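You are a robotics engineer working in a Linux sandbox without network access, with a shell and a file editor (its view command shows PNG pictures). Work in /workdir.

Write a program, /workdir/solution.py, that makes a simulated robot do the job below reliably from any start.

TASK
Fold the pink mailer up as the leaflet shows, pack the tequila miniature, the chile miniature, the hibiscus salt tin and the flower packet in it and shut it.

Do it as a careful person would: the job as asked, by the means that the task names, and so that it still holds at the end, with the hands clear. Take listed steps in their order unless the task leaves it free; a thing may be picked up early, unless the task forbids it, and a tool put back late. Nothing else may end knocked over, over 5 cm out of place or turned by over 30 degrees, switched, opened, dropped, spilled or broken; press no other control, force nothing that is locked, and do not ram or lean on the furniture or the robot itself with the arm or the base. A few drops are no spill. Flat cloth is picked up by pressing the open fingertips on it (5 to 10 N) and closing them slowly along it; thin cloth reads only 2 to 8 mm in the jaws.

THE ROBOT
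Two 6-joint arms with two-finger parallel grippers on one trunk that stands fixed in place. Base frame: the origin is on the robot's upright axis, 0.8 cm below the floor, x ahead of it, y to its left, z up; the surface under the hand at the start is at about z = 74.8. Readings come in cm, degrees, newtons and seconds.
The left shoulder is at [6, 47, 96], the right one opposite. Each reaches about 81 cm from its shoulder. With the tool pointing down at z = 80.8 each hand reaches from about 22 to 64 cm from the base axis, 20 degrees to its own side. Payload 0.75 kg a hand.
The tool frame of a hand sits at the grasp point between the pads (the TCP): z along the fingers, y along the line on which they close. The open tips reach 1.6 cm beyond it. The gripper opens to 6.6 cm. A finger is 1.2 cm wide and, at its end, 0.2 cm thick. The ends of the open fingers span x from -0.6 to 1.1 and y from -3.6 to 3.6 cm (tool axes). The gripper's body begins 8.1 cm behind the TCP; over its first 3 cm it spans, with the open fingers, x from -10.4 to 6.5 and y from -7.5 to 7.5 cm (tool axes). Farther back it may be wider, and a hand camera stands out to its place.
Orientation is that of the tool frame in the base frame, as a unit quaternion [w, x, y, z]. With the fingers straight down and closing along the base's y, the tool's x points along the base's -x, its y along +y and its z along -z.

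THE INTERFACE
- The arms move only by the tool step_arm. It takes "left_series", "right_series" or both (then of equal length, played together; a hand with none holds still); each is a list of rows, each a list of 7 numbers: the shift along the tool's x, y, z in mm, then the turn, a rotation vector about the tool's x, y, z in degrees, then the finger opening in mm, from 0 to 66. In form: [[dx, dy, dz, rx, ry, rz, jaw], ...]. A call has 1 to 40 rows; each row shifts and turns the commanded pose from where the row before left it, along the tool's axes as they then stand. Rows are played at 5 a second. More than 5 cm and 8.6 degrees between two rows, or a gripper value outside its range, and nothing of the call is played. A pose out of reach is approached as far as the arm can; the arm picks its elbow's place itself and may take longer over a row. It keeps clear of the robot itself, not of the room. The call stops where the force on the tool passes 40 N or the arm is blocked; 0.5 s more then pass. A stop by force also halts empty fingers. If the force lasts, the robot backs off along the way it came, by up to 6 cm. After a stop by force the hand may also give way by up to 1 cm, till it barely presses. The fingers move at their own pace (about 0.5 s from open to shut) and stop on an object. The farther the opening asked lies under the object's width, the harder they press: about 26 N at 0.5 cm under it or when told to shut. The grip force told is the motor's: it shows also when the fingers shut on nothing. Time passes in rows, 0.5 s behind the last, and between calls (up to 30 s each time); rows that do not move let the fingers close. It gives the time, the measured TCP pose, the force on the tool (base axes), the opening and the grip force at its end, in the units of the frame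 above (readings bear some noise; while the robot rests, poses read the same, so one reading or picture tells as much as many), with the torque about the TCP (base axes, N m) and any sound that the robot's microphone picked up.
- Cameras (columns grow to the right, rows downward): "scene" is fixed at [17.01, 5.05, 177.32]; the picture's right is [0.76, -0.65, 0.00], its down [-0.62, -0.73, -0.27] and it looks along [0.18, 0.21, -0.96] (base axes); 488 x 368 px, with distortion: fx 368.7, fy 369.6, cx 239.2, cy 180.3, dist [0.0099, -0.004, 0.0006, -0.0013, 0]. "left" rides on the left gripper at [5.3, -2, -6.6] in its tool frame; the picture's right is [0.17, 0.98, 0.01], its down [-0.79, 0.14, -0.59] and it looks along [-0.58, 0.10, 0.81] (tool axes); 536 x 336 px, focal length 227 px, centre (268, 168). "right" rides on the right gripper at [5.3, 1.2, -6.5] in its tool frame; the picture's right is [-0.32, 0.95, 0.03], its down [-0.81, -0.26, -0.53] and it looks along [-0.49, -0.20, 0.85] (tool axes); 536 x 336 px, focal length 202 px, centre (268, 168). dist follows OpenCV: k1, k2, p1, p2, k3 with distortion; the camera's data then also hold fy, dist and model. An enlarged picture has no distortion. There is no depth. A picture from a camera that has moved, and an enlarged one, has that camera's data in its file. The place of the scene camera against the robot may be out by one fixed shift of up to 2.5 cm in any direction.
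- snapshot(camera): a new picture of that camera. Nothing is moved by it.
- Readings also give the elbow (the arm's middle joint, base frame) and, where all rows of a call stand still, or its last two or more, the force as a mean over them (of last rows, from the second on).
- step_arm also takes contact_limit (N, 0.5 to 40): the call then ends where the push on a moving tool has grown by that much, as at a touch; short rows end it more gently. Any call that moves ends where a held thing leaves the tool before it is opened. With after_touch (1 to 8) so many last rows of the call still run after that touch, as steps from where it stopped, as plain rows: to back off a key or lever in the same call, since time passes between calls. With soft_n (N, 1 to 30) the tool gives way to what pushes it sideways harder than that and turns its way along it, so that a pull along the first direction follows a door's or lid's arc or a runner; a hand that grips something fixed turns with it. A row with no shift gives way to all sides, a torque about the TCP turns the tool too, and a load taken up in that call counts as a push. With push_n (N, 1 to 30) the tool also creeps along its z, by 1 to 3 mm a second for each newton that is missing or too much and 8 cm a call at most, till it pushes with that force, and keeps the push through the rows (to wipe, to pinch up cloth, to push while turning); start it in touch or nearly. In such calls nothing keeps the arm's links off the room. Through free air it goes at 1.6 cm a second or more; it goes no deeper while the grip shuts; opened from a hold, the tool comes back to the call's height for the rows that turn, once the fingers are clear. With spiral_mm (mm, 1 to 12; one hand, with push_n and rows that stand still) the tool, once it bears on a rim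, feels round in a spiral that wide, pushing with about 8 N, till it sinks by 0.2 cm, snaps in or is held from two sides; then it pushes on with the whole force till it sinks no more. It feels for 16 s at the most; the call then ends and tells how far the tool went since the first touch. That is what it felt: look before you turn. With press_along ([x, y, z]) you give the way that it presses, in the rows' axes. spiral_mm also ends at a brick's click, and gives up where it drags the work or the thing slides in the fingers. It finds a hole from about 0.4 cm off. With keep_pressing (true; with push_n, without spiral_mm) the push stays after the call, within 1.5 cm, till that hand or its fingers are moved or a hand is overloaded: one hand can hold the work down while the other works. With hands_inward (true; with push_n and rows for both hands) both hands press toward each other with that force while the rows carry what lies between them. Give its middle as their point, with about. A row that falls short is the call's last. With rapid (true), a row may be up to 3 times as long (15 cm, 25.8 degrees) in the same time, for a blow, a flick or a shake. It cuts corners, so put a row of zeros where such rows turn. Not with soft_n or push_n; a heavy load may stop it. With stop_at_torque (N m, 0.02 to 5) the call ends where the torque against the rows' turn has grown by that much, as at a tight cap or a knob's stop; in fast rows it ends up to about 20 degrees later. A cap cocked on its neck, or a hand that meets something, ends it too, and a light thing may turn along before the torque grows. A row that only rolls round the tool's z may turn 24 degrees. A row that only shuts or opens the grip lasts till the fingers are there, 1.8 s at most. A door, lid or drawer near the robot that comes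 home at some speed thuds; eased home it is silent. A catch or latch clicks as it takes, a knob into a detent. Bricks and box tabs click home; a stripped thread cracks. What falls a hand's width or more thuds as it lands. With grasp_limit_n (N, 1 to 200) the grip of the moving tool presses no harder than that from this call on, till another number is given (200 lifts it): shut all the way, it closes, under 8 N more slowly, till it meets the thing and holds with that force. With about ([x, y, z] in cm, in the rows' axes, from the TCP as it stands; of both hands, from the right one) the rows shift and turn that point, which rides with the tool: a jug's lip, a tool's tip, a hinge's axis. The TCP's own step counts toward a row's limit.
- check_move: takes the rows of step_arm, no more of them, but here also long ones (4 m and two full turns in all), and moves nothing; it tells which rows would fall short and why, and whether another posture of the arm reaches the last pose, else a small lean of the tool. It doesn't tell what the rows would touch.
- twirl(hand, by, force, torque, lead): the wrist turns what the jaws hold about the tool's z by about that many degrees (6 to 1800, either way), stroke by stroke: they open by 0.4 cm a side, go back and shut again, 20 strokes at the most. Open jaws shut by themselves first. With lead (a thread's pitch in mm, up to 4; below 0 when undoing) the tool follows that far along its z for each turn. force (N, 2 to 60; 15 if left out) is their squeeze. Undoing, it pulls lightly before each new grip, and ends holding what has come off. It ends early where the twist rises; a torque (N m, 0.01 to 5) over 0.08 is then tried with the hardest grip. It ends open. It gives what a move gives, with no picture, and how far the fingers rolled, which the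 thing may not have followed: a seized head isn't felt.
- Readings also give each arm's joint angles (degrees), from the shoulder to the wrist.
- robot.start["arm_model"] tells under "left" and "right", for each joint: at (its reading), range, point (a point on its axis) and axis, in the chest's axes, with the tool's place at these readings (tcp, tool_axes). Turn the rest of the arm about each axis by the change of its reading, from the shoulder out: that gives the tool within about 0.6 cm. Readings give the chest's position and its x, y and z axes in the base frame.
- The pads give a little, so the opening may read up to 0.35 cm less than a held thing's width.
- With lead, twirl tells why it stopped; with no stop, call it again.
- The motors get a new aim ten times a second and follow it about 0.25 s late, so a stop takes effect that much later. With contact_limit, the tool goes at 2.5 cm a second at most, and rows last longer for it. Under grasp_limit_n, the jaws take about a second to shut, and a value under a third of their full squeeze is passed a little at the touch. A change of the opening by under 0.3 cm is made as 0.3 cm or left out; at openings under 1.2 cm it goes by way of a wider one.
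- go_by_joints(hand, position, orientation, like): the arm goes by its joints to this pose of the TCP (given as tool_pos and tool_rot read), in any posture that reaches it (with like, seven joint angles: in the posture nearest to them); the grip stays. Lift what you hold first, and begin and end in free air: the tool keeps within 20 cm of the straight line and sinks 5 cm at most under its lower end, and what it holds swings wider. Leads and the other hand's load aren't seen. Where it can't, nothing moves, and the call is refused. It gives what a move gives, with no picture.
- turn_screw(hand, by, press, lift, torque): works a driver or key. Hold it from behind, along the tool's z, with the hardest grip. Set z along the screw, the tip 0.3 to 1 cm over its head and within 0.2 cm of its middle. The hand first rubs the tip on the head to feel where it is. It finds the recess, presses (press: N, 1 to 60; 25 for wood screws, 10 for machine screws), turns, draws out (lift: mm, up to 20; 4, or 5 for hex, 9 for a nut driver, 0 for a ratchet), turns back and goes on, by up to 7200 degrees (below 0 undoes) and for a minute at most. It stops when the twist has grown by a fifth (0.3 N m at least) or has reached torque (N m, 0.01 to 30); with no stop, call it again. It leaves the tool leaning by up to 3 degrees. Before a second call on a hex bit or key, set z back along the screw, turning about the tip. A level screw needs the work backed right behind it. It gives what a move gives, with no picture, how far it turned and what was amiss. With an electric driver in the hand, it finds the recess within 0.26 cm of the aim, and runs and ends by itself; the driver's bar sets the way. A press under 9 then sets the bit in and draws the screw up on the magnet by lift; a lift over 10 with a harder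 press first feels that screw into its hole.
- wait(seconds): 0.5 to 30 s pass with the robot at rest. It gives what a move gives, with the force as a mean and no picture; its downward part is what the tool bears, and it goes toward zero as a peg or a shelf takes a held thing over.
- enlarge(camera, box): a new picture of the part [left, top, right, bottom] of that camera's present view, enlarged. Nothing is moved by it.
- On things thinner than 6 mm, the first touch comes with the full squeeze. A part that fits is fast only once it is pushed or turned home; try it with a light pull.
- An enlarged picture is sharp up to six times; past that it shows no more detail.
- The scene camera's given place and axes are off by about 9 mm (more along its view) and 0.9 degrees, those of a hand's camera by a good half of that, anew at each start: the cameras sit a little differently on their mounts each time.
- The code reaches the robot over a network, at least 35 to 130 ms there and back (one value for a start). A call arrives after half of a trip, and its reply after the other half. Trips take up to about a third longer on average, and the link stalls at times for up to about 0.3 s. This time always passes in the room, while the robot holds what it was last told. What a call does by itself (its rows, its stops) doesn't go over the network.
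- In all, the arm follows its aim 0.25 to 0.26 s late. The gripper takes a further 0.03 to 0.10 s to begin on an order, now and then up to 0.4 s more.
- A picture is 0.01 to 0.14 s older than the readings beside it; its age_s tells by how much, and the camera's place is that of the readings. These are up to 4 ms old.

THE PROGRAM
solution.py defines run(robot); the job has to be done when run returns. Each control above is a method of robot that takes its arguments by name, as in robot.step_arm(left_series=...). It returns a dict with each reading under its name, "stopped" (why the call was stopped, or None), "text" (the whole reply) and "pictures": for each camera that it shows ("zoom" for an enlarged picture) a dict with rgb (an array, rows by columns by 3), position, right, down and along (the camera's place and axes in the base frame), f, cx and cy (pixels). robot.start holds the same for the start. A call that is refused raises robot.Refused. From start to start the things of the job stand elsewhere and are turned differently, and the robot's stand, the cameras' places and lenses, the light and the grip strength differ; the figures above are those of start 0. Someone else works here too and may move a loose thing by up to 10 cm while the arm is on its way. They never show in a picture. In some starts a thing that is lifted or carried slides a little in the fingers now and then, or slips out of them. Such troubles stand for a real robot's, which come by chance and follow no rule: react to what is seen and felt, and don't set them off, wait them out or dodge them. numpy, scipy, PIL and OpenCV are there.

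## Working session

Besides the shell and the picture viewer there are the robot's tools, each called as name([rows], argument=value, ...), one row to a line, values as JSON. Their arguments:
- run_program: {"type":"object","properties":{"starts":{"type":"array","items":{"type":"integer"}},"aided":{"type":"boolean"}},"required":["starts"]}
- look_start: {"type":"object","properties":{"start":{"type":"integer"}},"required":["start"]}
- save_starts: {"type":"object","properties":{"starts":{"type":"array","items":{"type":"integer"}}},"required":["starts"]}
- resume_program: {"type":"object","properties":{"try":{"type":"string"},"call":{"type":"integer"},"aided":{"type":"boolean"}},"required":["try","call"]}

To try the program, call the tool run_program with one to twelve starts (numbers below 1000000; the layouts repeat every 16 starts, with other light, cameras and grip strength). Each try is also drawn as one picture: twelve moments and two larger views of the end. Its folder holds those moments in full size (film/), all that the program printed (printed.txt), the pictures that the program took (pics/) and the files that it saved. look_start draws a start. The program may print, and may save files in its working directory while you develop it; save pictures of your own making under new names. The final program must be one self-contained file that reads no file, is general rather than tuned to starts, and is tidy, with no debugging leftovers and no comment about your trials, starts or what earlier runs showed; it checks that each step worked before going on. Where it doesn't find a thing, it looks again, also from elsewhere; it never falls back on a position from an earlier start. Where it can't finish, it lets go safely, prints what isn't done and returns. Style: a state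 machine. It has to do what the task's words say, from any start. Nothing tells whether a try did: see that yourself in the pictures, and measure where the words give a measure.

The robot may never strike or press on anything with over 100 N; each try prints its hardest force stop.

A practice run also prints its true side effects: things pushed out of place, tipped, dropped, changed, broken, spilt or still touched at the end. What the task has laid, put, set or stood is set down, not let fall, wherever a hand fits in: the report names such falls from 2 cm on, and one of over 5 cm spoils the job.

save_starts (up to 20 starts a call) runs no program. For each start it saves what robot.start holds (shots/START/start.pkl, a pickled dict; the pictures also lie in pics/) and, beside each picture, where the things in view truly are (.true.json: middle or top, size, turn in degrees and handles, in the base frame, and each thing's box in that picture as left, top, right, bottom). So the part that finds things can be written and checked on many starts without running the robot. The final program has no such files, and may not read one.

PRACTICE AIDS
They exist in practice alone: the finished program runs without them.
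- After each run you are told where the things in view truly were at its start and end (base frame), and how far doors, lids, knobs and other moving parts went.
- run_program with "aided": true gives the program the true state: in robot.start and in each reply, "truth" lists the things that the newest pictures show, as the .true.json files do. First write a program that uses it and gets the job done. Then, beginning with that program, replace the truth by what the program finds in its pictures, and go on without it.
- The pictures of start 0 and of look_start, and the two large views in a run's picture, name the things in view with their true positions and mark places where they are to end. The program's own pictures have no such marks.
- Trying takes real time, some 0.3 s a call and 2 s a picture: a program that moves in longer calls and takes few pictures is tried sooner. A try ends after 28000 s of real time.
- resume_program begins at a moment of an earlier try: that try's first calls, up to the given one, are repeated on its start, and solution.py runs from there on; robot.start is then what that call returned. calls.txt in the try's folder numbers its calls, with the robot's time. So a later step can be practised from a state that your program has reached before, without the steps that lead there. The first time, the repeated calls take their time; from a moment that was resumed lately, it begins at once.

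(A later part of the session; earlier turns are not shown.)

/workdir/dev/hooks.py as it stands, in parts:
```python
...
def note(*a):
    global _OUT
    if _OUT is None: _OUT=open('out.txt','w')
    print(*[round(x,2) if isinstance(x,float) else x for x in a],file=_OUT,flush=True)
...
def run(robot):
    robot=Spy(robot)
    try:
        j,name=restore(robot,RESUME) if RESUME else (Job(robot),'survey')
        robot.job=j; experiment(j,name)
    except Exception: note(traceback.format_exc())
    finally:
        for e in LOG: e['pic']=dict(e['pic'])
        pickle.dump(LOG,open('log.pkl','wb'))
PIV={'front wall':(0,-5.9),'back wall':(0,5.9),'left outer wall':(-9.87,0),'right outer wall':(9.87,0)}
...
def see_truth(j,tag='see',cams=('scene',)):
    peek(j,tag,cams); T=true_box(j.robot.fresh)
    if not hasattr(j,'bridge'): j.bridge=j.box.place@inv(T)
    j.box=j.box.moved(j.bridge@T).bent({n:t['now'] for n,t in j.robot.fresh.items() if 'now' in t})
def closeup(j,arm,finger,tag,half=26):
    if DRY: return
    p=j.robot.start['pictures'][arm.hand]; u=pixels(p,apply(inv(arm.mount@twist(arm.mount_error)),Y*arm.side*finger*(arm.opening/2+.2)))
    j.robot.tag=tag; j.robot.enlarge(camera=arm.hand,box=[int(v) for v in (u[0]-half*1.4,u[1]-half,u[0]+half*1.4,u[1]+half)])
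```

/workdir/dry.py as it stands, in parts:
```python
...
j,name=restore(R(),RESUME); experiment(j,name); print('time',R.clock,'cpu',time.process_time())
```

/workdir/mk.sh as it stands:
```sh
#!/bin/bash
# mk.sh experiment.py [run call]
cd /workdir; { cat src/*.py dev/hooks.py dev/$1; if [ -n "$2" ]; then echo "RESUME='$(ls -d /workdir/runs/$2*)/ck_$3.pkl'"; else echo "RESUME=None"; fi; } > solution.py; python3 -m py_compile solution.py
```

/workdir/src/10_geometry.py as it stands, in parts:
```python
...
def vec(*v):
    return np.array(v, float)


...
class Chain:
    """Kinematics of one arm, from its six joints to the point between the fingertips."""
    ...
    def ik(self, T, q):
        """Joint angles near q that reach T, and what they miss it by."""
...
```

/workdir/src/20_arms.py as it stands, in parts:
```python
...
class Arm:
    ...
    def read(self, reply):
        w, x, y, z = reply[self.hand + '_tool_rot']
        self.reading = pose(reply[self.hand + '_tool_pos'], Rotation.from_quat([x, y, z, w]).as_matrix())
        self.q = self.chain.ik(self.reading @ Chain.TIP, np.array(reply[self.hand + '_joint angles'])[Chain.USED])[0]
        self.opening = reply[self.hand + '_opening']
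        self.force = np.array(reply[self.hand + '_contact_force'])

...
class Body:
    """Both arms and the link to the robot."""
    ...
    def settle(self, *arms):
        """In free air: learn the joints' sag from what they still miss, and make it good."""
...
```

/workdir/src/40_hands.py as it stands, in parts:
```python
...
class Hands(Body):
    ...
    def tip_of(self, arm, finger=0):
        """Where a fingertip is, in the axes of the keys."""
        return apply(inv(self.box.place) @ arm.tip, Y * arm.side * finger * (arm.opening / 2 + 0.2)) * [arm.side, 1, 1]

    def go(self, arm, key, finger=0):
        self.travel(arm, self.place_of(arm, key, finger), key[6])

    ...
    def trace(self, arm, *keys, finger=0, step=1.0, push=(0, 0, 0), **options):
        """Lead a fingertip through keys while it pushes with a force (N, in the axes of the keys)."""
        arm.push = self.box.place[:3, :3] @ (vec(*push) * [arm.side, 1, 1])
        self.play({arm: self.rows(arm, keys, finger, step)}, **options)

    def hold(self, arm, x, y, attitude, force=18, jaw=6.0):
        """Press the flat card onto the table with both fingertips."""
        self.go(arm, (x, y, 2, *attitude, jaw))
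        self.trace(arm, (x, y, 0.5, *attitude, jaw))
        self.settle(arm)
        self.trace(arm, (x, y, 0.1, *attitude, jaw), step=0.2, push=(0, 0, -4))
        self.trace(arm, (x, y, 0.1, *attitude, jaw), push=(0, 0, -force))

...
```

View /workdir/v/a.png

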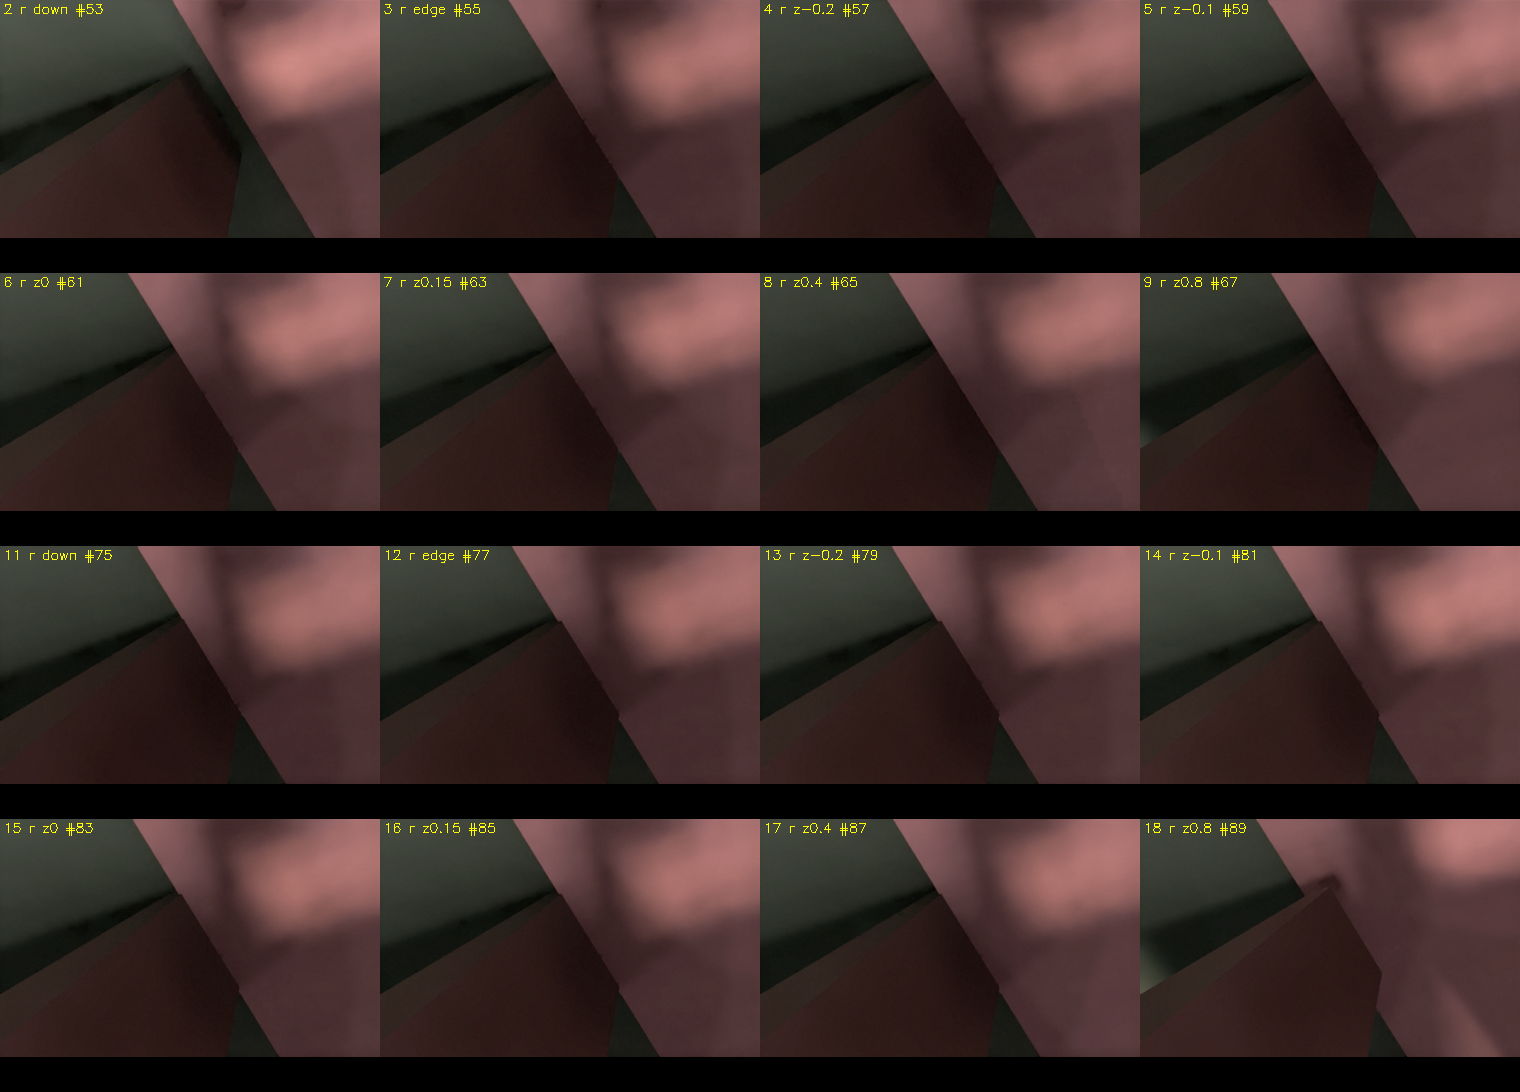

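```bash
cd /workdir && python3 - <<'EOF'
s=open('/workdir/dev/hooks.py').read()
s+='''
MOT=[]
_take=Body.take
def take(self,reply):
    q0=[a.q for a in self.arms]; _take(self,reply)
    MOT.append([dict(n=self.robot.n,q0=p,q=a.q,cmd=a.chain.ik(a.told@Chain.TIP,a.q)[0],goal=a.goal-a.offset,lead=a.lead,bias=a.bias,play=a.play,push=a.push,force=a.force,torque=reply[a.hand+'_torque']) for a,p in zip(self.arms,q0)])
Body.take=take
'''
s=s.replace("        pickle.dump(LOG,open('log.pkl','wb'))","        pickle.dump(LOG,open('log.pkl','wb')); pickle.dump(MOT,open('mot.pkl','wb'))")
open('/workdir/dev/hooks.py','w').write(s)
EOF
cat > dev/x7.py <<'EOF'
def experiment(j,name):
    L,A=j.arms
    note(A.play,A.bias,L.play,L.bias)
    see_truth(j); j.hold(L,-4,4,(200,65,0),force=24); see_truth(j)
    e=vec(5.5,-12.08,0); f=-1
    for el,F,v in ((82,10,.6),(82,10,.3),(82,13,.6),(75,10,.6),(75,13,.3),(87,10,.6),(82,8,.6),(68,10,.6)):
        K=lambda y,z:(*(e+[0,y,z]),90,el,90,6.6)
        out=[]
        def show(t): out.extend([t,(j.tip_of(A,f)-e)[1:]])
        j.go(A,K(-.5,2),f); j.trace(A,K(-.4,.3),finger=f); j.settle(A); j.trace(A,K(-.4,-.25),finger=f,step=.2); show('down')
        j.trace(A,K(0,-.25),finger=f,push=(0,F*.7,-2)); show('edge')
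        j.trace(A,K(0,-.25),finger=f,push=(0,F*.7,-7)); show('seat')
        j.trace(A,K(0.15,1.2),finger=f,push=(0,F,0),step=v); show('up'); closeup(j,A,f,'up')
        note(el,F,v,*out,j.robot.fresh.get('front wall',{}).get('now'))
        j.trace(A,K(-1,1),K(-1,2),K(1,2),K(1,-.1),K(1,-.1),K(1,1),finger=f); see_truth(j)
    j.trace(A,K(0,3),finger=f)
    rng=np.random.default_rng(0); p=vec(5.5,-8,4)
    for i in range(40):
        j.trace(A,(*(p+rng.normal(0,.7,3)+[i*.35,0,0]),90,82,90,6.6),step=[.2,.5,1.5][i%3])
EOF
./mk.sh x7.py 007 40 && ./dry.py -q | sort | uniq | head
```

```text
experiment:818 trace r n=2 [ 71  41  86 -17  45 153] trunk:rail 0.2@1
experiment:818 trace r n=2 [ 74  39  90 -28  41 164] trunk:rail -0.5@1
experiment:818 trace r n=3 [ 69  44  80  -8  51 144] trunk:rail 0.8@2
experiment:818 trace r n=3 [ 71  42  86 -17  45 153] trunk:rail -0.3@2
experiment:818 trace r n=3 [ 74  40  90 -28  40 165] trunk:rail -1.1@2
experiment:818 travel r n=3 [ 74  37  90 -27  43 163] trunk:fing 0.2@2
experiment:819 trace r n=1 [ 71  42  85 -17  45 153] trunk:rail -0.2@0
experiment:819 trace r n=1 [ 74  40  90 -28  40 164] trunk:rail -1.1@0
experiment:820 trace r n=1 [ 71  42  85 -17  45 153] trunk:rail -0.2@0
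experiment:820 trace r n=1 [ 74  40  90 -28  40 164] trunk:rail -1.1@0
```

```bash
cd /workdir && ls . src dev runs && cat src/10_geometry.py src/20_arms.py
```

```text
.:
__pycache__
dev
dry.py
mk.sh
out.sh
pics
runs
sheet.py
shots
solution.py
src
start0
v

dev:
an2.py
an3.py
an4.py
an5.py
an6.py
an7.py
base.py
e1.py
e2.py
e3.py
e4.py
hooks.py
lib.py
model.py
rect.py
rect2.py
rig2.py
t1.py
t2.py
t3.py
x1.py
x2.py
x3.py
x4.py
x5.py
x6.py
x7.py

runs:
002_start3
003_start1
004_start10
004_start6
005_start10
005_start14
005_start6
006_start10
007_start6
008_start6
009_start6
010_start6
011_start6
012_start6
013_start6
014_start6
015_start6
016_start6
017_start6
018_start6
019_start6
020_start6
021_start6

src:
10_geometry.py
20_arms.py
25_mailer.py
30_blank.py
40_hands.py
50_job.py
import math

import cv2
import numpy as np
from scipy.optimize import least_squares
from scipy.spatial.transform import Rotation

# ---------------------------------------------------------------- geometry (cm, degrees)

HANDS = ('left', 'right')
X, Y, Z = np.eye(3)
inv = np.linalg.inv
norm = np.linalg.norm


class Trouble(Exception):
    """A step could not be carried out."""


def vec(*v):
    return np.array(v, float)


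def unit(v):
    return np.asarray(v, float) / norm(v)


def sin(deg):
    return np.sin(np.radians(deg))


def cos(deg):
    return np.cos(np.radians(deg))


def heading(v):
    return math.degrees(math.atan2(v[1], v[0]))


def wrap(deg, period=360):
    return (deg + period / 2) % period - period / 2


def rot(turn):
    """Rotation matrix of a rotation vector."""
    return cv2.Rodrigues(np.radians(np.asarray(turn, float)))[0]


def turn_of(R):
    return np.degrees(Rotation.from_matrix(R).as_rotvec())


def pose(p=(0, 0, 0), R=np.eye(3)):
    T = np.eye(4)
    T[:3, :3], T[:3, 3] = R, p
    return T


def flat_pose(x, y, z, yaw):
    return pose((x, y, z), rot(Z * yaw))


def twist(x):
    return pose(x[:3], rot(x[3:6]))


def untwist(T):
    return np.r_[T[:3, 3], turn_of(T[:3, :3])]


def apply(T, points):
    return np.asarray(points, float) @ T[:3, :3].T + T[:3, 3]


def shifted(T, by):
    return pose(T[:3, 3] + by, T[:3, :3])


def between(A, B, step, turn):
    """Poses after A up to B, at most step cm and turn degrees apart."""
    d, w = B[:3, 3] - A[:3, 3], turn_of(A[:3, :3].T @ B[:3, :3])
    n = max(1, math.ceil(norm(d) / step), math.ceil(norm(w) / turn))
    return [pose(A[:3, 3] + d * t, A[:3, :3] @ rot(w * t)) for t in np.arange(1, n + 1) / n]


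def orthonormal(M):
    u, _, v = np.linalg.svd(M)
    return u @ v


class Chain:
    """Kinematics of one arm, from its six joints to the point between the fingertips."""

    USED = [0, 1, 3, 4, 5, 6]
    TIP = pose((0.25, 0, 1.6))

    def __init__(self, model, chest):
        self.at = np.array(model['at'])[self.USED]
        self.low, self.high = (np.array(model['range'])[self.USED] + [3, -3]).T
        self.points = np.array(model['point'])[self.USED] + chest
        self.axes = np.array([unit(a) for a in np.array(model['axis'])[self.USED]])
        self.end = pose(model['tcp'] + chest, orthonormal(np.array(model['tool_axes']).T)) @ self.TIP

    def links(self, q):
        R, p, axes, points = np.eye(3), np.zeros(3), [], []
        for axis, point, angle in zip(self.axes, self.points, q - self.at):
            axes.append(R @ axis)
            points.append(R @ point + p)
            R = R @ rot(axis * angle)
            p = points[-1] - R @ point
        return pose(p, R) @ self.end, np.array(axes), np.array(points)

    def fk(self, q):
        return self.links(q)[0]

    def ik(self, T, q):
        """Joint angles near q that reach T, and what they miss it by."""
        for _ in range(30):
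            F, axes, points = self.links(q)
            miss = np.r_[T[:3, 3] - F[:3, 3], 20 * cv2.Rodrigues(T[:3, :3] @ F[:3, :3].T)[0][:, 0]]
            if norm(miss) < 0.005:
                break
            J = np.vstack([np.cross(axes, F[:3, 3] - points).T, 20 * axes.T])
            step = np.degrees(J.T @ np.linalg.solve(J @ J.T + 0.2 * np.eye(6), miss))
            q = np.clip(q + step * min(1, 25 / abs(step).max()), self.low, self.high)
        return q, norm(miss)


# ---------------------------------------------------------------- the arms

DOWN = np.diag([-1.0, 1.0, -1.0])
STIFFNESS = vec(200, 385, 330, 40, 80, 15)    # N m per radian
REST = {'left': vec(8, -15, 105, 0, 88, 0), 'right': vec(52, -15, 100, 0, 88, 0)}

# Balls (x, y, z, radius) that fill a finger and the rest of a hand, from the point between the fingertips.
FINGER = np.array([(side * x, y, z, r) for side in (-1, 1) for x, y, z, r in (
    (0.3, 0.2, -0.3, 0.3), (0.5, 0.4, -1.2, 0.5), (0.75, 0.7, -2.5, 0.7), (1.1, 1.1, -4.1, 0.9), (1.5, 1.4, -6, 1.1), (1.8, 1.3, -8, 1.3))])
PALM = np.array([(x, y, -11.2, 1.7) for x in (-1.9, 1.6) for y in (-6, -3, 0, 3, 6)]
                + [(-5, 0, -14, 2), (-8.4, 0, -13, 2.7), (-10.2, 0, -14.8, 2.6), (0, 0, -15, 3.6), (0, 0, -18.5, 3.2)])
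LENS = np.array([(0, 0, -0.5, 1.4), (-0.5, 0, -3, 1.8)])


class Arm:
    """One arm: its calibration, what it was last told and where it is."""

    def __init__(self, hand, start):
        self.hand = hand
        self.side = -1 if hand == 'left' else 1
        self.chain = Chain(start['arm_model'][hand], np.array(start['chest position']))
        self.shoulder = self.chain.points[1]
        self.offset = np.zeros(6)                             # true joint angles less read ones
        self.mount_error = np.zeros(6)
        self.play = vec(0.25, 0.62, 0.42, 0.22, 0.15, 0.3)    # how far friction holds a joint back
        self.bias = vec(0, -0.3, 0.05, 0.1, -0.1, -0.05)      # how far it sags
        self.lead = np.zeros(6)                               # share of the play taken up, -1 to 1
        self.push = np.zeros(3)
        self.jaw = 6.6
        self.read(start)
        self.mount = inv(self.chain.fk(self.q)) @ camera_pose(start['pictures'][hand])
        self.resync()

    def read(self, reply):
        w, x, y, z = reply[self.hand + '_tool_rot']
        self.reading = pose(reply[self.hand + '_tool_pos'], Rotation.from_quat([x, y, z, w]).as_matrix())
        self.q = self.chain.ik(self.reading @ Chain.TIP, np.array(reply[self.hand + '_joint angles'])[Chain.USED])[0]
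        self.opening = reply[self.hand + '_opening']
        self.force = np.array(reply[self.hand + '_contact_force'])

    def resync(self):
        self.told, self.goal = self.reading, self.q + self.offset
        self.lead, self.push = np.zeros(6), np.zeros(3)

    @property
    def tip(self):
        return self.chain.fk(self.q + self.offset)

    @property
    def aim(self):
        return self.chain.fk(self.goal)

    def camera(self, picture, q=None):
        q = self.q if q is None else q
        return self.chain.fk(q + self.offset) @ inv(self.chain.fk(q)) @ camera_pose(picture) @ twist(self.mount_error)

    def balls(self, q, jaw):
        """Centres and radii of balls that fill the fingers, the hand and the arm."""
        F, _, joints = self.chain.links(q)
        finger = FINGER + [0, jaw / 2, 0, 0]
        hand = np.vstack([finger, finger * [1, -1, 1, 1], PALM, LENS + [*self.mount[:3, 3], 0]])
        limbs = np.vstack([np.linspace(joints[4], joints[2], 8), np.linspace(joints[2], joints[1], 7)[1:5]])
        return np.vstack([apply(F, hand[:, :3]), limbs]), np.r_[hand[:, 3], np.full(len(limbs), 3.4)]

    def strain(self, q):
        """How far beyond q the joints must be told to go for the tip to push with self.push."""
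        F, axes, points = self.chain.links(q)
        return np.degrees(np.cross(axes, F[:3, 3] - points) @ self.push / 100 / STIFFNESS)

    def solve(self, T):
        """Joint angles for T with the elbow up and the forearm least rolled, or None."""
        bearing = self.side * heading(T[:3, 3] - 21 * T[:3, 2] - self.shoulder)
        found = []
        for bend in (60, -30):
            q = vec(bearing, 20, 90, 0, bend, 0)
            q[5] = np.clip(self.side * heading(self.chain.fk(q)[:3, :3].T @ T[:3, 0]), -160, 160)
            for roll in (q[5], -q[5]):
                q[5] = roll
                solution, miss = self.chain.ik(T, q)
                if miss < 0.05:
                    found.append(solution)
                    if abs(solution[3]) < 90:
                        return solution
        return min(found, key=lambda q: abs(q[3]), default=None)

    def line(self, poses, jaw=None, step=1.0, turn=6.0, after=None):
        """Rows (joint angles, opening) that take the tip straight from pose to pose."""
        q, opening = after[-1] if after else (self.goal, self.jaw)
        rows, at = list(after or []), self.chain.fk(q)
        for T in poses:
            for S in between(at, T, step, turn):
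                q, miss = self.chain.ik(S, q)
                if miss > 0.3:
                    raise Trouble('the %s hand cannot reach %s' % (self.hand, np.round(S[:3, 3], 1)))
                rows.append((q, opening if jaw is None else jaw))
            at = T
        return rows

    def swing(self, q, jaw=None, after=None):
        """Rows that take the joints evenly to q."""
        q0, opening = after[-1] if after else (self.goal, self.jaw)
        marks = [self.chain.fk(q0 + (q - q0) * t) for t in np.linspace(0, 1, 9)]
        steps = np.array([untwist(inv(a) @ b) for a, b in zip(marks, marks[1:])])
        n = max(1, math.ceil(8 * max(norm(steps[:, :3], axis=1).max() / 3, norm(steps[:, 3:], axis=1).max() / 7.5)))
        return list(after or []) + [(q0 + (q - q0) * t, opening if jaw is None else jaw) for t in np.arange(1, n + 1) / n]

    def targets(self, rows):
        """The poses to ask for so that friction and sag leave the joints on the rows."""
        out = []
        for q, jaw in rows:
            self.lead = np.clip(self.lead + 5 * (q - self.goal) / self.play, -1, 1)
            self.goal, self.jaw = q, jaw
            out.append((self.chain.fk(q - self.offset + self.bias + self.lead * self.play + self.strain(q)) @ inv(Chain.TIP), jaw))
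        return out


class Body:
    """Both arms and the link to the robot."""

    def __init__(self, robot):
        self.robot = robot
        self.left, self.right = self.arms = [Arm(hand, robot.start) for hand in HANDS]
        self.heard = ''

    def take(self, reply):
        for arm in self.arms:
            arm.read(reply)
        self.heard += reply['text']

    def play(self, plan, **options):
        """Play {arm: rows} together."""
        count = max(len(rows) for rows in plan.values())
        targets = {arm: arm.targets(rows + rows[-1:] * (count - len(rows))) for arm, rows in plan.items()}
        series = {arm: [] for arm in plan}
        for i in range(count):
            parts = max(len(between(arm.told, targets[arm][i][0], 4.8, 8.4)) for arm in plan)
            for arm in plan:
                T, jaw = targets[arm][i]
                for left in range(parts, 0, -1):
                    step = untwist(inv(arm.told) @ T) / left
                    arm.told = arm.told @ twist(step)
                    series[arm].append([float(v) for v in (*step[:3] * 10, *step[3:], min(66, max(0, jaw * 10)))])
        for first in range(0, len(next(iter(series.values()))), 40):
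            reply = self.robot.step_arm(**{arm.hand + '_series': rows[first:first + 40] for arm, rows in series.items()}, **options)
            self.take(reply)
            if reply['stopped']:
                for arm in plan:
                    arm.resync()
                raise Trouble(reply['stopped'])

    def move(self, arm, *poses, jaw=None, step=1.0, turn=6.0, **options):
        self.play({arm: arm.line(poses, jaw, step, turn)}, **options)

    def grip(self, arm, jaw, **options):
        self.play({arm: [(arm.goal, jaw)] * 2}, **options)

    def settle(self, *arms):
        """In free air: learn the joints' sag from what they still miss, and make it good."""
        for _ in range(3):
            off = [arm for arm in arms if norm(arm.tip[:3, 3] - arm.aim[:3, 3]) > 0.15]
            if not off:
                break
            for arm in off:
                miss = np.clip(arm.goal - arm.offset - arm.q, -1, 1)
                arm.bias = np.clip(arm.bias + 0.5 * miss * abs(arm.lead), -2, 2)
                arm.lead = np.clip(arm.lead + 5 * miss / arm.play, -1, 1)
            self.play({arm: [(arm.goal, arm.jaw)] for arm in off})

    def rest(self, *arms):
        self.play({arm: arm.swing(REST[arm.hand]) for arm in arms or self.arms})

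    def picture(self, camera):
        return self.robot.snapshot(camera=camera)['pictures'][camera]
```

```bash
cd /workdir && cat src/25_mailer.py src/40_hands.py src/50_job.py
```

```text
# ---------------------------------------------------------------- the mailer
# Mailer frame: origin on the middle of the floor's upper face, x to the right wall, y to the lid, z up.

CARD = 0.3


class Panel:
    """A flat part of the blank, creased to its parent at `crease` cm along `way` from the floor's middle."""

    def __init__(self, parent, way, crease, corners):
        self.parent, self.way = parent, way
        self.pivot, self.axis = crease * way - CARD / 2 * Z, np.cross(way, Z)
        self.corners = np.array(corners, float)
        if cv2.contourArea(self.corners.astype(np.float32), oriented=True) < 0:
            self.corners = self.corners[::-1]
        hull = cv2.convexHull(self.corners.astype(np.float32))[:, 0].astype(float)
        sides = np.roll(hull, -1, 0) - hull
        self.normals = sides[:, ::-1] * [1, -1] / norm(sides, axis=1)[:, None]
        self.limits = (self.normals * hull).sum(1)

    def fold(self, angle):
        R = rot(self.axis * angle)
        return pose(self.pivot - R @ self.pivot, R)

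    def beside(self, points):
        """How far outside the panel's outline points lie; below 0 inside it."""
        return (points[..., :2] @ self.normals.T - self.limits).max(-1)


def cut_blank():
    def across(half):
        return half + [(-x, y) for x, y in half[::-1] if x]

    def along(half):
        return half + [(x, -y) for x, y in half[::-1]]

    panels = {
        'floor': Panel(None, X, 0, across([(9.87, -5.9), (9.87, 5.9)])),
        'front wall': Panel('floor', -Y, 5.9, across([(0, -10.97), (0.55, -11.12), (0.97, -11.55), (1.12, -12.08), (9.6, -12.08), (9.6, -5.9)])),
        'back wall': Panel('floor', Y, 5.9, across([(9.6, 5.9), (9.6, 12.1)])),
        'lid': Panel('back wall', Y, 11.98, across([(8.8, 11.98), (8.8, 23.55)])),
        'tuck flap': Panel('lid', Y, 23.46, across([(8.33, 23.46), (8.33, 27), (8.15, 27.9), (7.6, 28.6), (7.1, 28.95), (6.2, 29.2)]))}
    ear = np.array([(9.5, 6.3), (14.72, 6.3), (15.1, 6.7), (15.1, 10.3), (12.58, 11.72), (9.5, 11.9)])
    wing = [(8.7, 12.43), (9.65, 12.58), (10.3, 12.87), (11.38, 13.63), (12.3, 14.62), (13.22, 15.92), (14.02, 17.27), (14.02, 21.15), (8.7, 23.1)]
    inner = along([(22.7, 1.95), (23, 2.2), (23, 4.08), (22.7, 4.32), (22.7, 5.37), (16.62, 5.66)])
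    for hand, side in zip(HANDS, (-1, 1)):
        for name, parent, crease, corners in (
                ('front ear', 'front wall', 9.5, ear * [1, -1]), ('back ear', 'back wall', 9.5, ear), ('lid wing', 'lid', 8.7, wing),
                ('outer wall', 'floor', 9.87, along([(16.05, 6.1), (9.87, 6.1)])),
                ('wall top', hand + ' outer wall', 15.93, along([(16.7, 5.67), (15.93, 5.67)])),
                ('inner wall', hand + ' wall top', 16.62, inner)):
            panels[hand + ' ' + name] = Panel(parent, side * X, crease, np.array(corners) * [side, 1])
    return panels


PANELS = cut_blank()


class Mailer:
    """Where the mailer lies and how far each crease is bent."""

    def __init__(self, place, angles=None):
        self.place = place
        self.angles = {**dict.fromkeys(PANELS, 0.0), **(angles or {})}
        self.frames = {None: place}
        for name, panel in PANELS.items():
            self.frames[name] = self.frames[panel.parent] @ panel.fold(self.angles[name])
        del self.frames[None]
        self.inverses = inv(np.array(list(self.frames.values())))

    def moved(self, place):
        return Mailer(place, self.angles)

    def bent(self, angles):
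        return Mailer(self.place, {**self.angles, **angles})

    def local(self, points):
        """The points in each panel's own flat frame."""
        return points @ self.inverses[:, :3, :3].transpose(0, 2, 1) + self.inverses[:, None, :3, 3]

    def distances(self, points):
        """From each panel to each point."""
        local = self.local(points)
        beside = np.array([panel.beside(p) for panel, p in zip(PANELS.values(), local)])
        return np.hypot(np.maximum(beside, 0), np.maximum(abs(local[..., 2] + CARD / 2) - CARD / 2, 0))


# ---------------------------------------------------------------- moving about the mailer

def pointing(azimuth, elevation, roll):
    """A tool that points along azimuth and down by elevation; with no roll its jaws are level."""
    return rot(Z * azimuth) @ rot(Y * (elevation - 90)) @ DOWN @ rot(Z * roll)


class Hands(Body):
    """Moves in the mailer's frame.

    A key is (x, y, z, azimuth, elevation, roll, opening), written for the right hand and mirrored for the left."""

    def other(self, arm):
        return self.left if arm is self.right else self.right

    def gaps(self, arm, q, jaw):
        """The room between each ball of the arm and each kind of obstacle."""
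        centres, radii = arm.balls(q, jaw)
        other = self.other(arm)
        theirs, their_radii = other.balls(other.goal, other.jaw)
        gaps = {'hand': (norm(centres[:, None] - theirs, axis=2) - their_radii).min(1),
                'mailer': self.box.distances(centres).min(0), 'table': centres[:, 2] - self.table}
        for name, (low, high) in self.blocks.items():
            gaps[name] = norm(np.maximum(0, np.maximum(low - centres, centres - high)), axis=1)
        return {name: gap - radii for name, gap in gaps.items()}

    def clearance(self, arm, q, jaw):
        return min(gap.min() for gap in self.gaps(arm, q, jaw).values())

    def route(self, arm, q, jaw):
        """Rows to the joint angles q that keep clear of everything known."""
        ends = (arm.goal, q)
        spare = [min(2.5, self.clearance(arm, end, jaw)) - 0.3 for end in ends]

        def length(way):
            return abs(np.diff(way, axis=0) * [1.2, 1.2, 1, 0.5, 0.5, 0.4]).max(1)

        def lack(way):
            marks = np.r_[0, np.cumsum(length(way) + 1e-6)]
            worst = 0
            for s in np.arange(1, marks[-1], 2.0):
                at = vec(*(np.interp(s, marks, joint) for joint in np.transpose(way)))
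                wanted = min(2.5, spare[0] + 0.1 * s, spare[1] + 0.1 * (marks[-1] - s))
                worst = max(worst, wanted - self.clearance(arm, at, jaw), 0.03 * (min(12, abs(q[4]), abs(arm.goal[4])) - abs(at[4])))
                if worst > best[0]:
                    break
            return worst

        def exits(end):
            T = arm.chain.fk(end)
            home = unit((arm.shoulder - T[:3, 3]) * [1, 1, 0])
            tries = [arm.chain.ik(shifted(T, by), end) for by in (5 * Z, -6 * T[:3, 2], 12 * Z, -14 * T[:3, 2], 8 * Z + 10 * home, 22 * Z + 5 * home)]
            return [[]] + [[at] for at, miss in tries if miss < 1]

        middles = [[], [REST[arm.hand]], [np.r_[REST[arm.hand][:5], (arm.goal[5] + q[5]) / 2]],
                   [np.r_[REST[arm.hand][:5], arm.goal[5]], np.r_[REST[arm.hand][:5], q[5]]]]
        outs, ins = exits(arm.goal), exits(q)
        best = (np.inf, None)
        for way in sorted(([arm.goal] + a + m + b + [q] for a in outs for m in middles for b in ins), key=lambda way: length(way).sum()):
            best = min(best, (lack(way), way), key=lambda pair: pair[0])
            if best[0] == 0:
                break
        if best[0] > 2:
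            raise Trouble('the %s hand finds no clear way' % arm.hand)
        rows = []
        for at in best[1][1:]:
            rows = arm.swing(at, jaw, rows)
        return rows

    def travel(self, arm, T, jaw=None):
        q = arm.solve(T)
        if q is None:
            raise Trouble('the %s hand cannot reach %s' % (arm.hand, np.round(T[:3, 3], 1)))
        self.play({arm: self.route(arm, q, arm.jaw if jaw is None else jaw)})

    def park(self, arm):
        self.play({arm: self.route(arm, np.r_[REST[arm.hand][:5], arm.goal[5]], arm.jaw)})

    def place_of(self, arm, key, finger=0):
        """The tip pose of a key; finger -1 or 1 puts the tip of that finger (by the tool's y) on its point."""
        x, y, z, azimuth, elevation, roll, jaw = key
        R = pointing(90 + arm.side * (azimuth - 90), elevation, arm.side * roll)
        return self.box.place @ pose((arm.side * x, y, z), R) @ pose(-Y * arm.side * finger * (jaw / 2 + 0.2))

    def tip_of(self, arm, finger=0):
        """Where a fingertip is, in the axes of the keys."""
        return apply(inv(self.box.place) @ arm.tip, Y * arm.side * finger * (arm.opening / 2 + 0.2)) * [arm.side, 1, 1]

    def go(self, arm, key, finger=0):
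        self.travel(arm, self.place_of(arm, key, finger), key[6])

    def rows(self, arm, keys, finger=0, step=1.0):
        keys = np.array(keys, float)
        rows = arm.line([self.place_of(arm, keys[0], finger)], keys[0, 6], step)
        for a, b in zip(keys, keys[1:]):
            count = max(1, math.ceil(max(norm(b[:3] - a[:3]) / step, abs(b[3:6] - a[3:6]).max() / 6, abs(b[6] - a[6]) / 0.7)))
            for key in np.linspace(a, b, count + 1)[1:]:
                rows = arm.line([self.place_of(arm, key, finger)], key[6], 3 * step, 8, rows)
        return rows

    def trace(self, arm, *keys, finger=0, step=1.0, push=(0, 0, 0), **options):
        """Lead a fingertip through keys while it pushes with a force (N, in the axes of the keys)."""
        arm.push = self.box.place[:3, :3] @ (vec(*push) * [arm.side, 1, 1])
        self.play({arm: self.rows(arm, keys, finger, step)}, **options)

    def hold(self, arm, x, y, attitude, force=18, jaw=6.0):
        """Press the flat card onto the table with both fingertips."""
        self.go(arm, (x, y, 2, *attitude, jaw))
        self.trace(arm, (x, y, 0.5, *attitude, jaw))
        self.settle(arm)
        self.trace(arm, (x, y, 0.1, *attitude, jaw), step=0.2, push=(0, 0, -4))
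        self.trace(arm, (x, y, 0.1, *attitude, jaw), push=(0, 0, -force))

    def let_go(self, arm, up=2.0):
        arm.push = np.zeros(3)
        self.move(arm, arm.aim, shifted(arm.aim, up * Z))

    def scoop(self, arm, edge, azimuth, roll):
        """Lift a flat edge by pushing on it with one open finger; gives that finger."""
        way, finger = vec(cos(azimuth), sin(azimuth), 0), -np.sign(roll)

        def key(inward, z):
            return (*(vec(*edge, z) + inward * way), azimuth, 82, roll, 6.6)

        self.go(arm, key(-0.5, 2), finger)
        self.trace(arm, key(-0.4, 0.3), finger=finger)
        self.settle(arm)
        self.trace(arm, key(-0.35, -0.25), finger=finger, step=0.2)
        note('down', self.tip_of(arm, finger) - vec(*edge, 0))
        self.trace(arm, key(0, -0.25), key(0, -0.25), finger=finger, push=6 * way - 1.5 * Z)
        note('edge', self.tip_of(arm, finger) - vec(*edge, 0))
        self.trace(arm, key(0.15, 1.3), finger=finger, step=0.6, push=6 * way)
        note('up', self.tip_of(arm, finger) - vec(*edge, 0))
        return finger


# ---------------------------------------------------------------- the job

class Job(Hands):
    """The state machine: each state does one step, checks it and names the next."""

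    def survey(self):
        """Find the blank and use it to calibrate both arms and all three cameras."""
        self.rest()
        scene = self.picture('scene')
        camera = camera_pose(scene)
        seen, agree, _ = fit_blank(scene, inv(camera) @ search_blank(scene, camera, 74.6))
        rough = camera @ seen
        blank = flat_pose(*rough[:2, 3], 74.6, heading(rough[:3, 0]))
        note('scene', agree, untwist(blank))
        views = []
        for arm in self.arms:
            lags = []
            for q in viewpoints(arm, self.robot.start['pictures'][arm.hand], blank, 9):
                before = arm.goal
                self.play({arm: arm.swing(q) + [(q, arm.jaw)]})
                lags.append((np.sign(q - before) * (abs(q - before) > 2), arm.goal - arm.offset + arm.bias + arm.lead * arm.play - arm.q))
                picture = self.picture(arm.hand)
                camera = arm.camera(picture)
                fits = [fit_blank(picture, inv(camera) @ guess) for guess in (blank, search_blank(picture, camera, blank[2, 3], blank))]
                T, agree, info = max(fits, key=lambda fit: fit[1])
                note(arm.hand, q, [f[1] for f in fits])
                if agree >= 60:
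                    views.append((arm, arm.q, picture, T, info))
            for j in range(6):
                rows = np.array([(abs(way[j]), way[j], abs(way[j]) * lag[j]) for way, lag in lags] + [(1, 0, arm.bias[j]), (0, 2, 2 * arm.play[j])])
                arm.bias[j], play = np.linalg.lstsq(rows[:, :2], rows[:, 2], rcond=None)[0]
                arm.play[j] = max(0.1, play)
            self.rest(arm)
            blank, worst = calibrate(self.arms, views, blank)
            note('cal', untwist(blank), worst)
        for arm in self.arms:
            note(arm.hand, 'off', arm.offset, 'mount', arm.mount_error, 'bias', arm.bias, 'play', arm.play)
        self.scene_fix = blank @ inv(rough)
        self.box, self.table = Mailer(blank), blank[2, 3] - CARD
        self.blocks = {'trunk': (vec(-20, -58, 77), vec(17.5, 58, 83.5))}
        return 'next'
```

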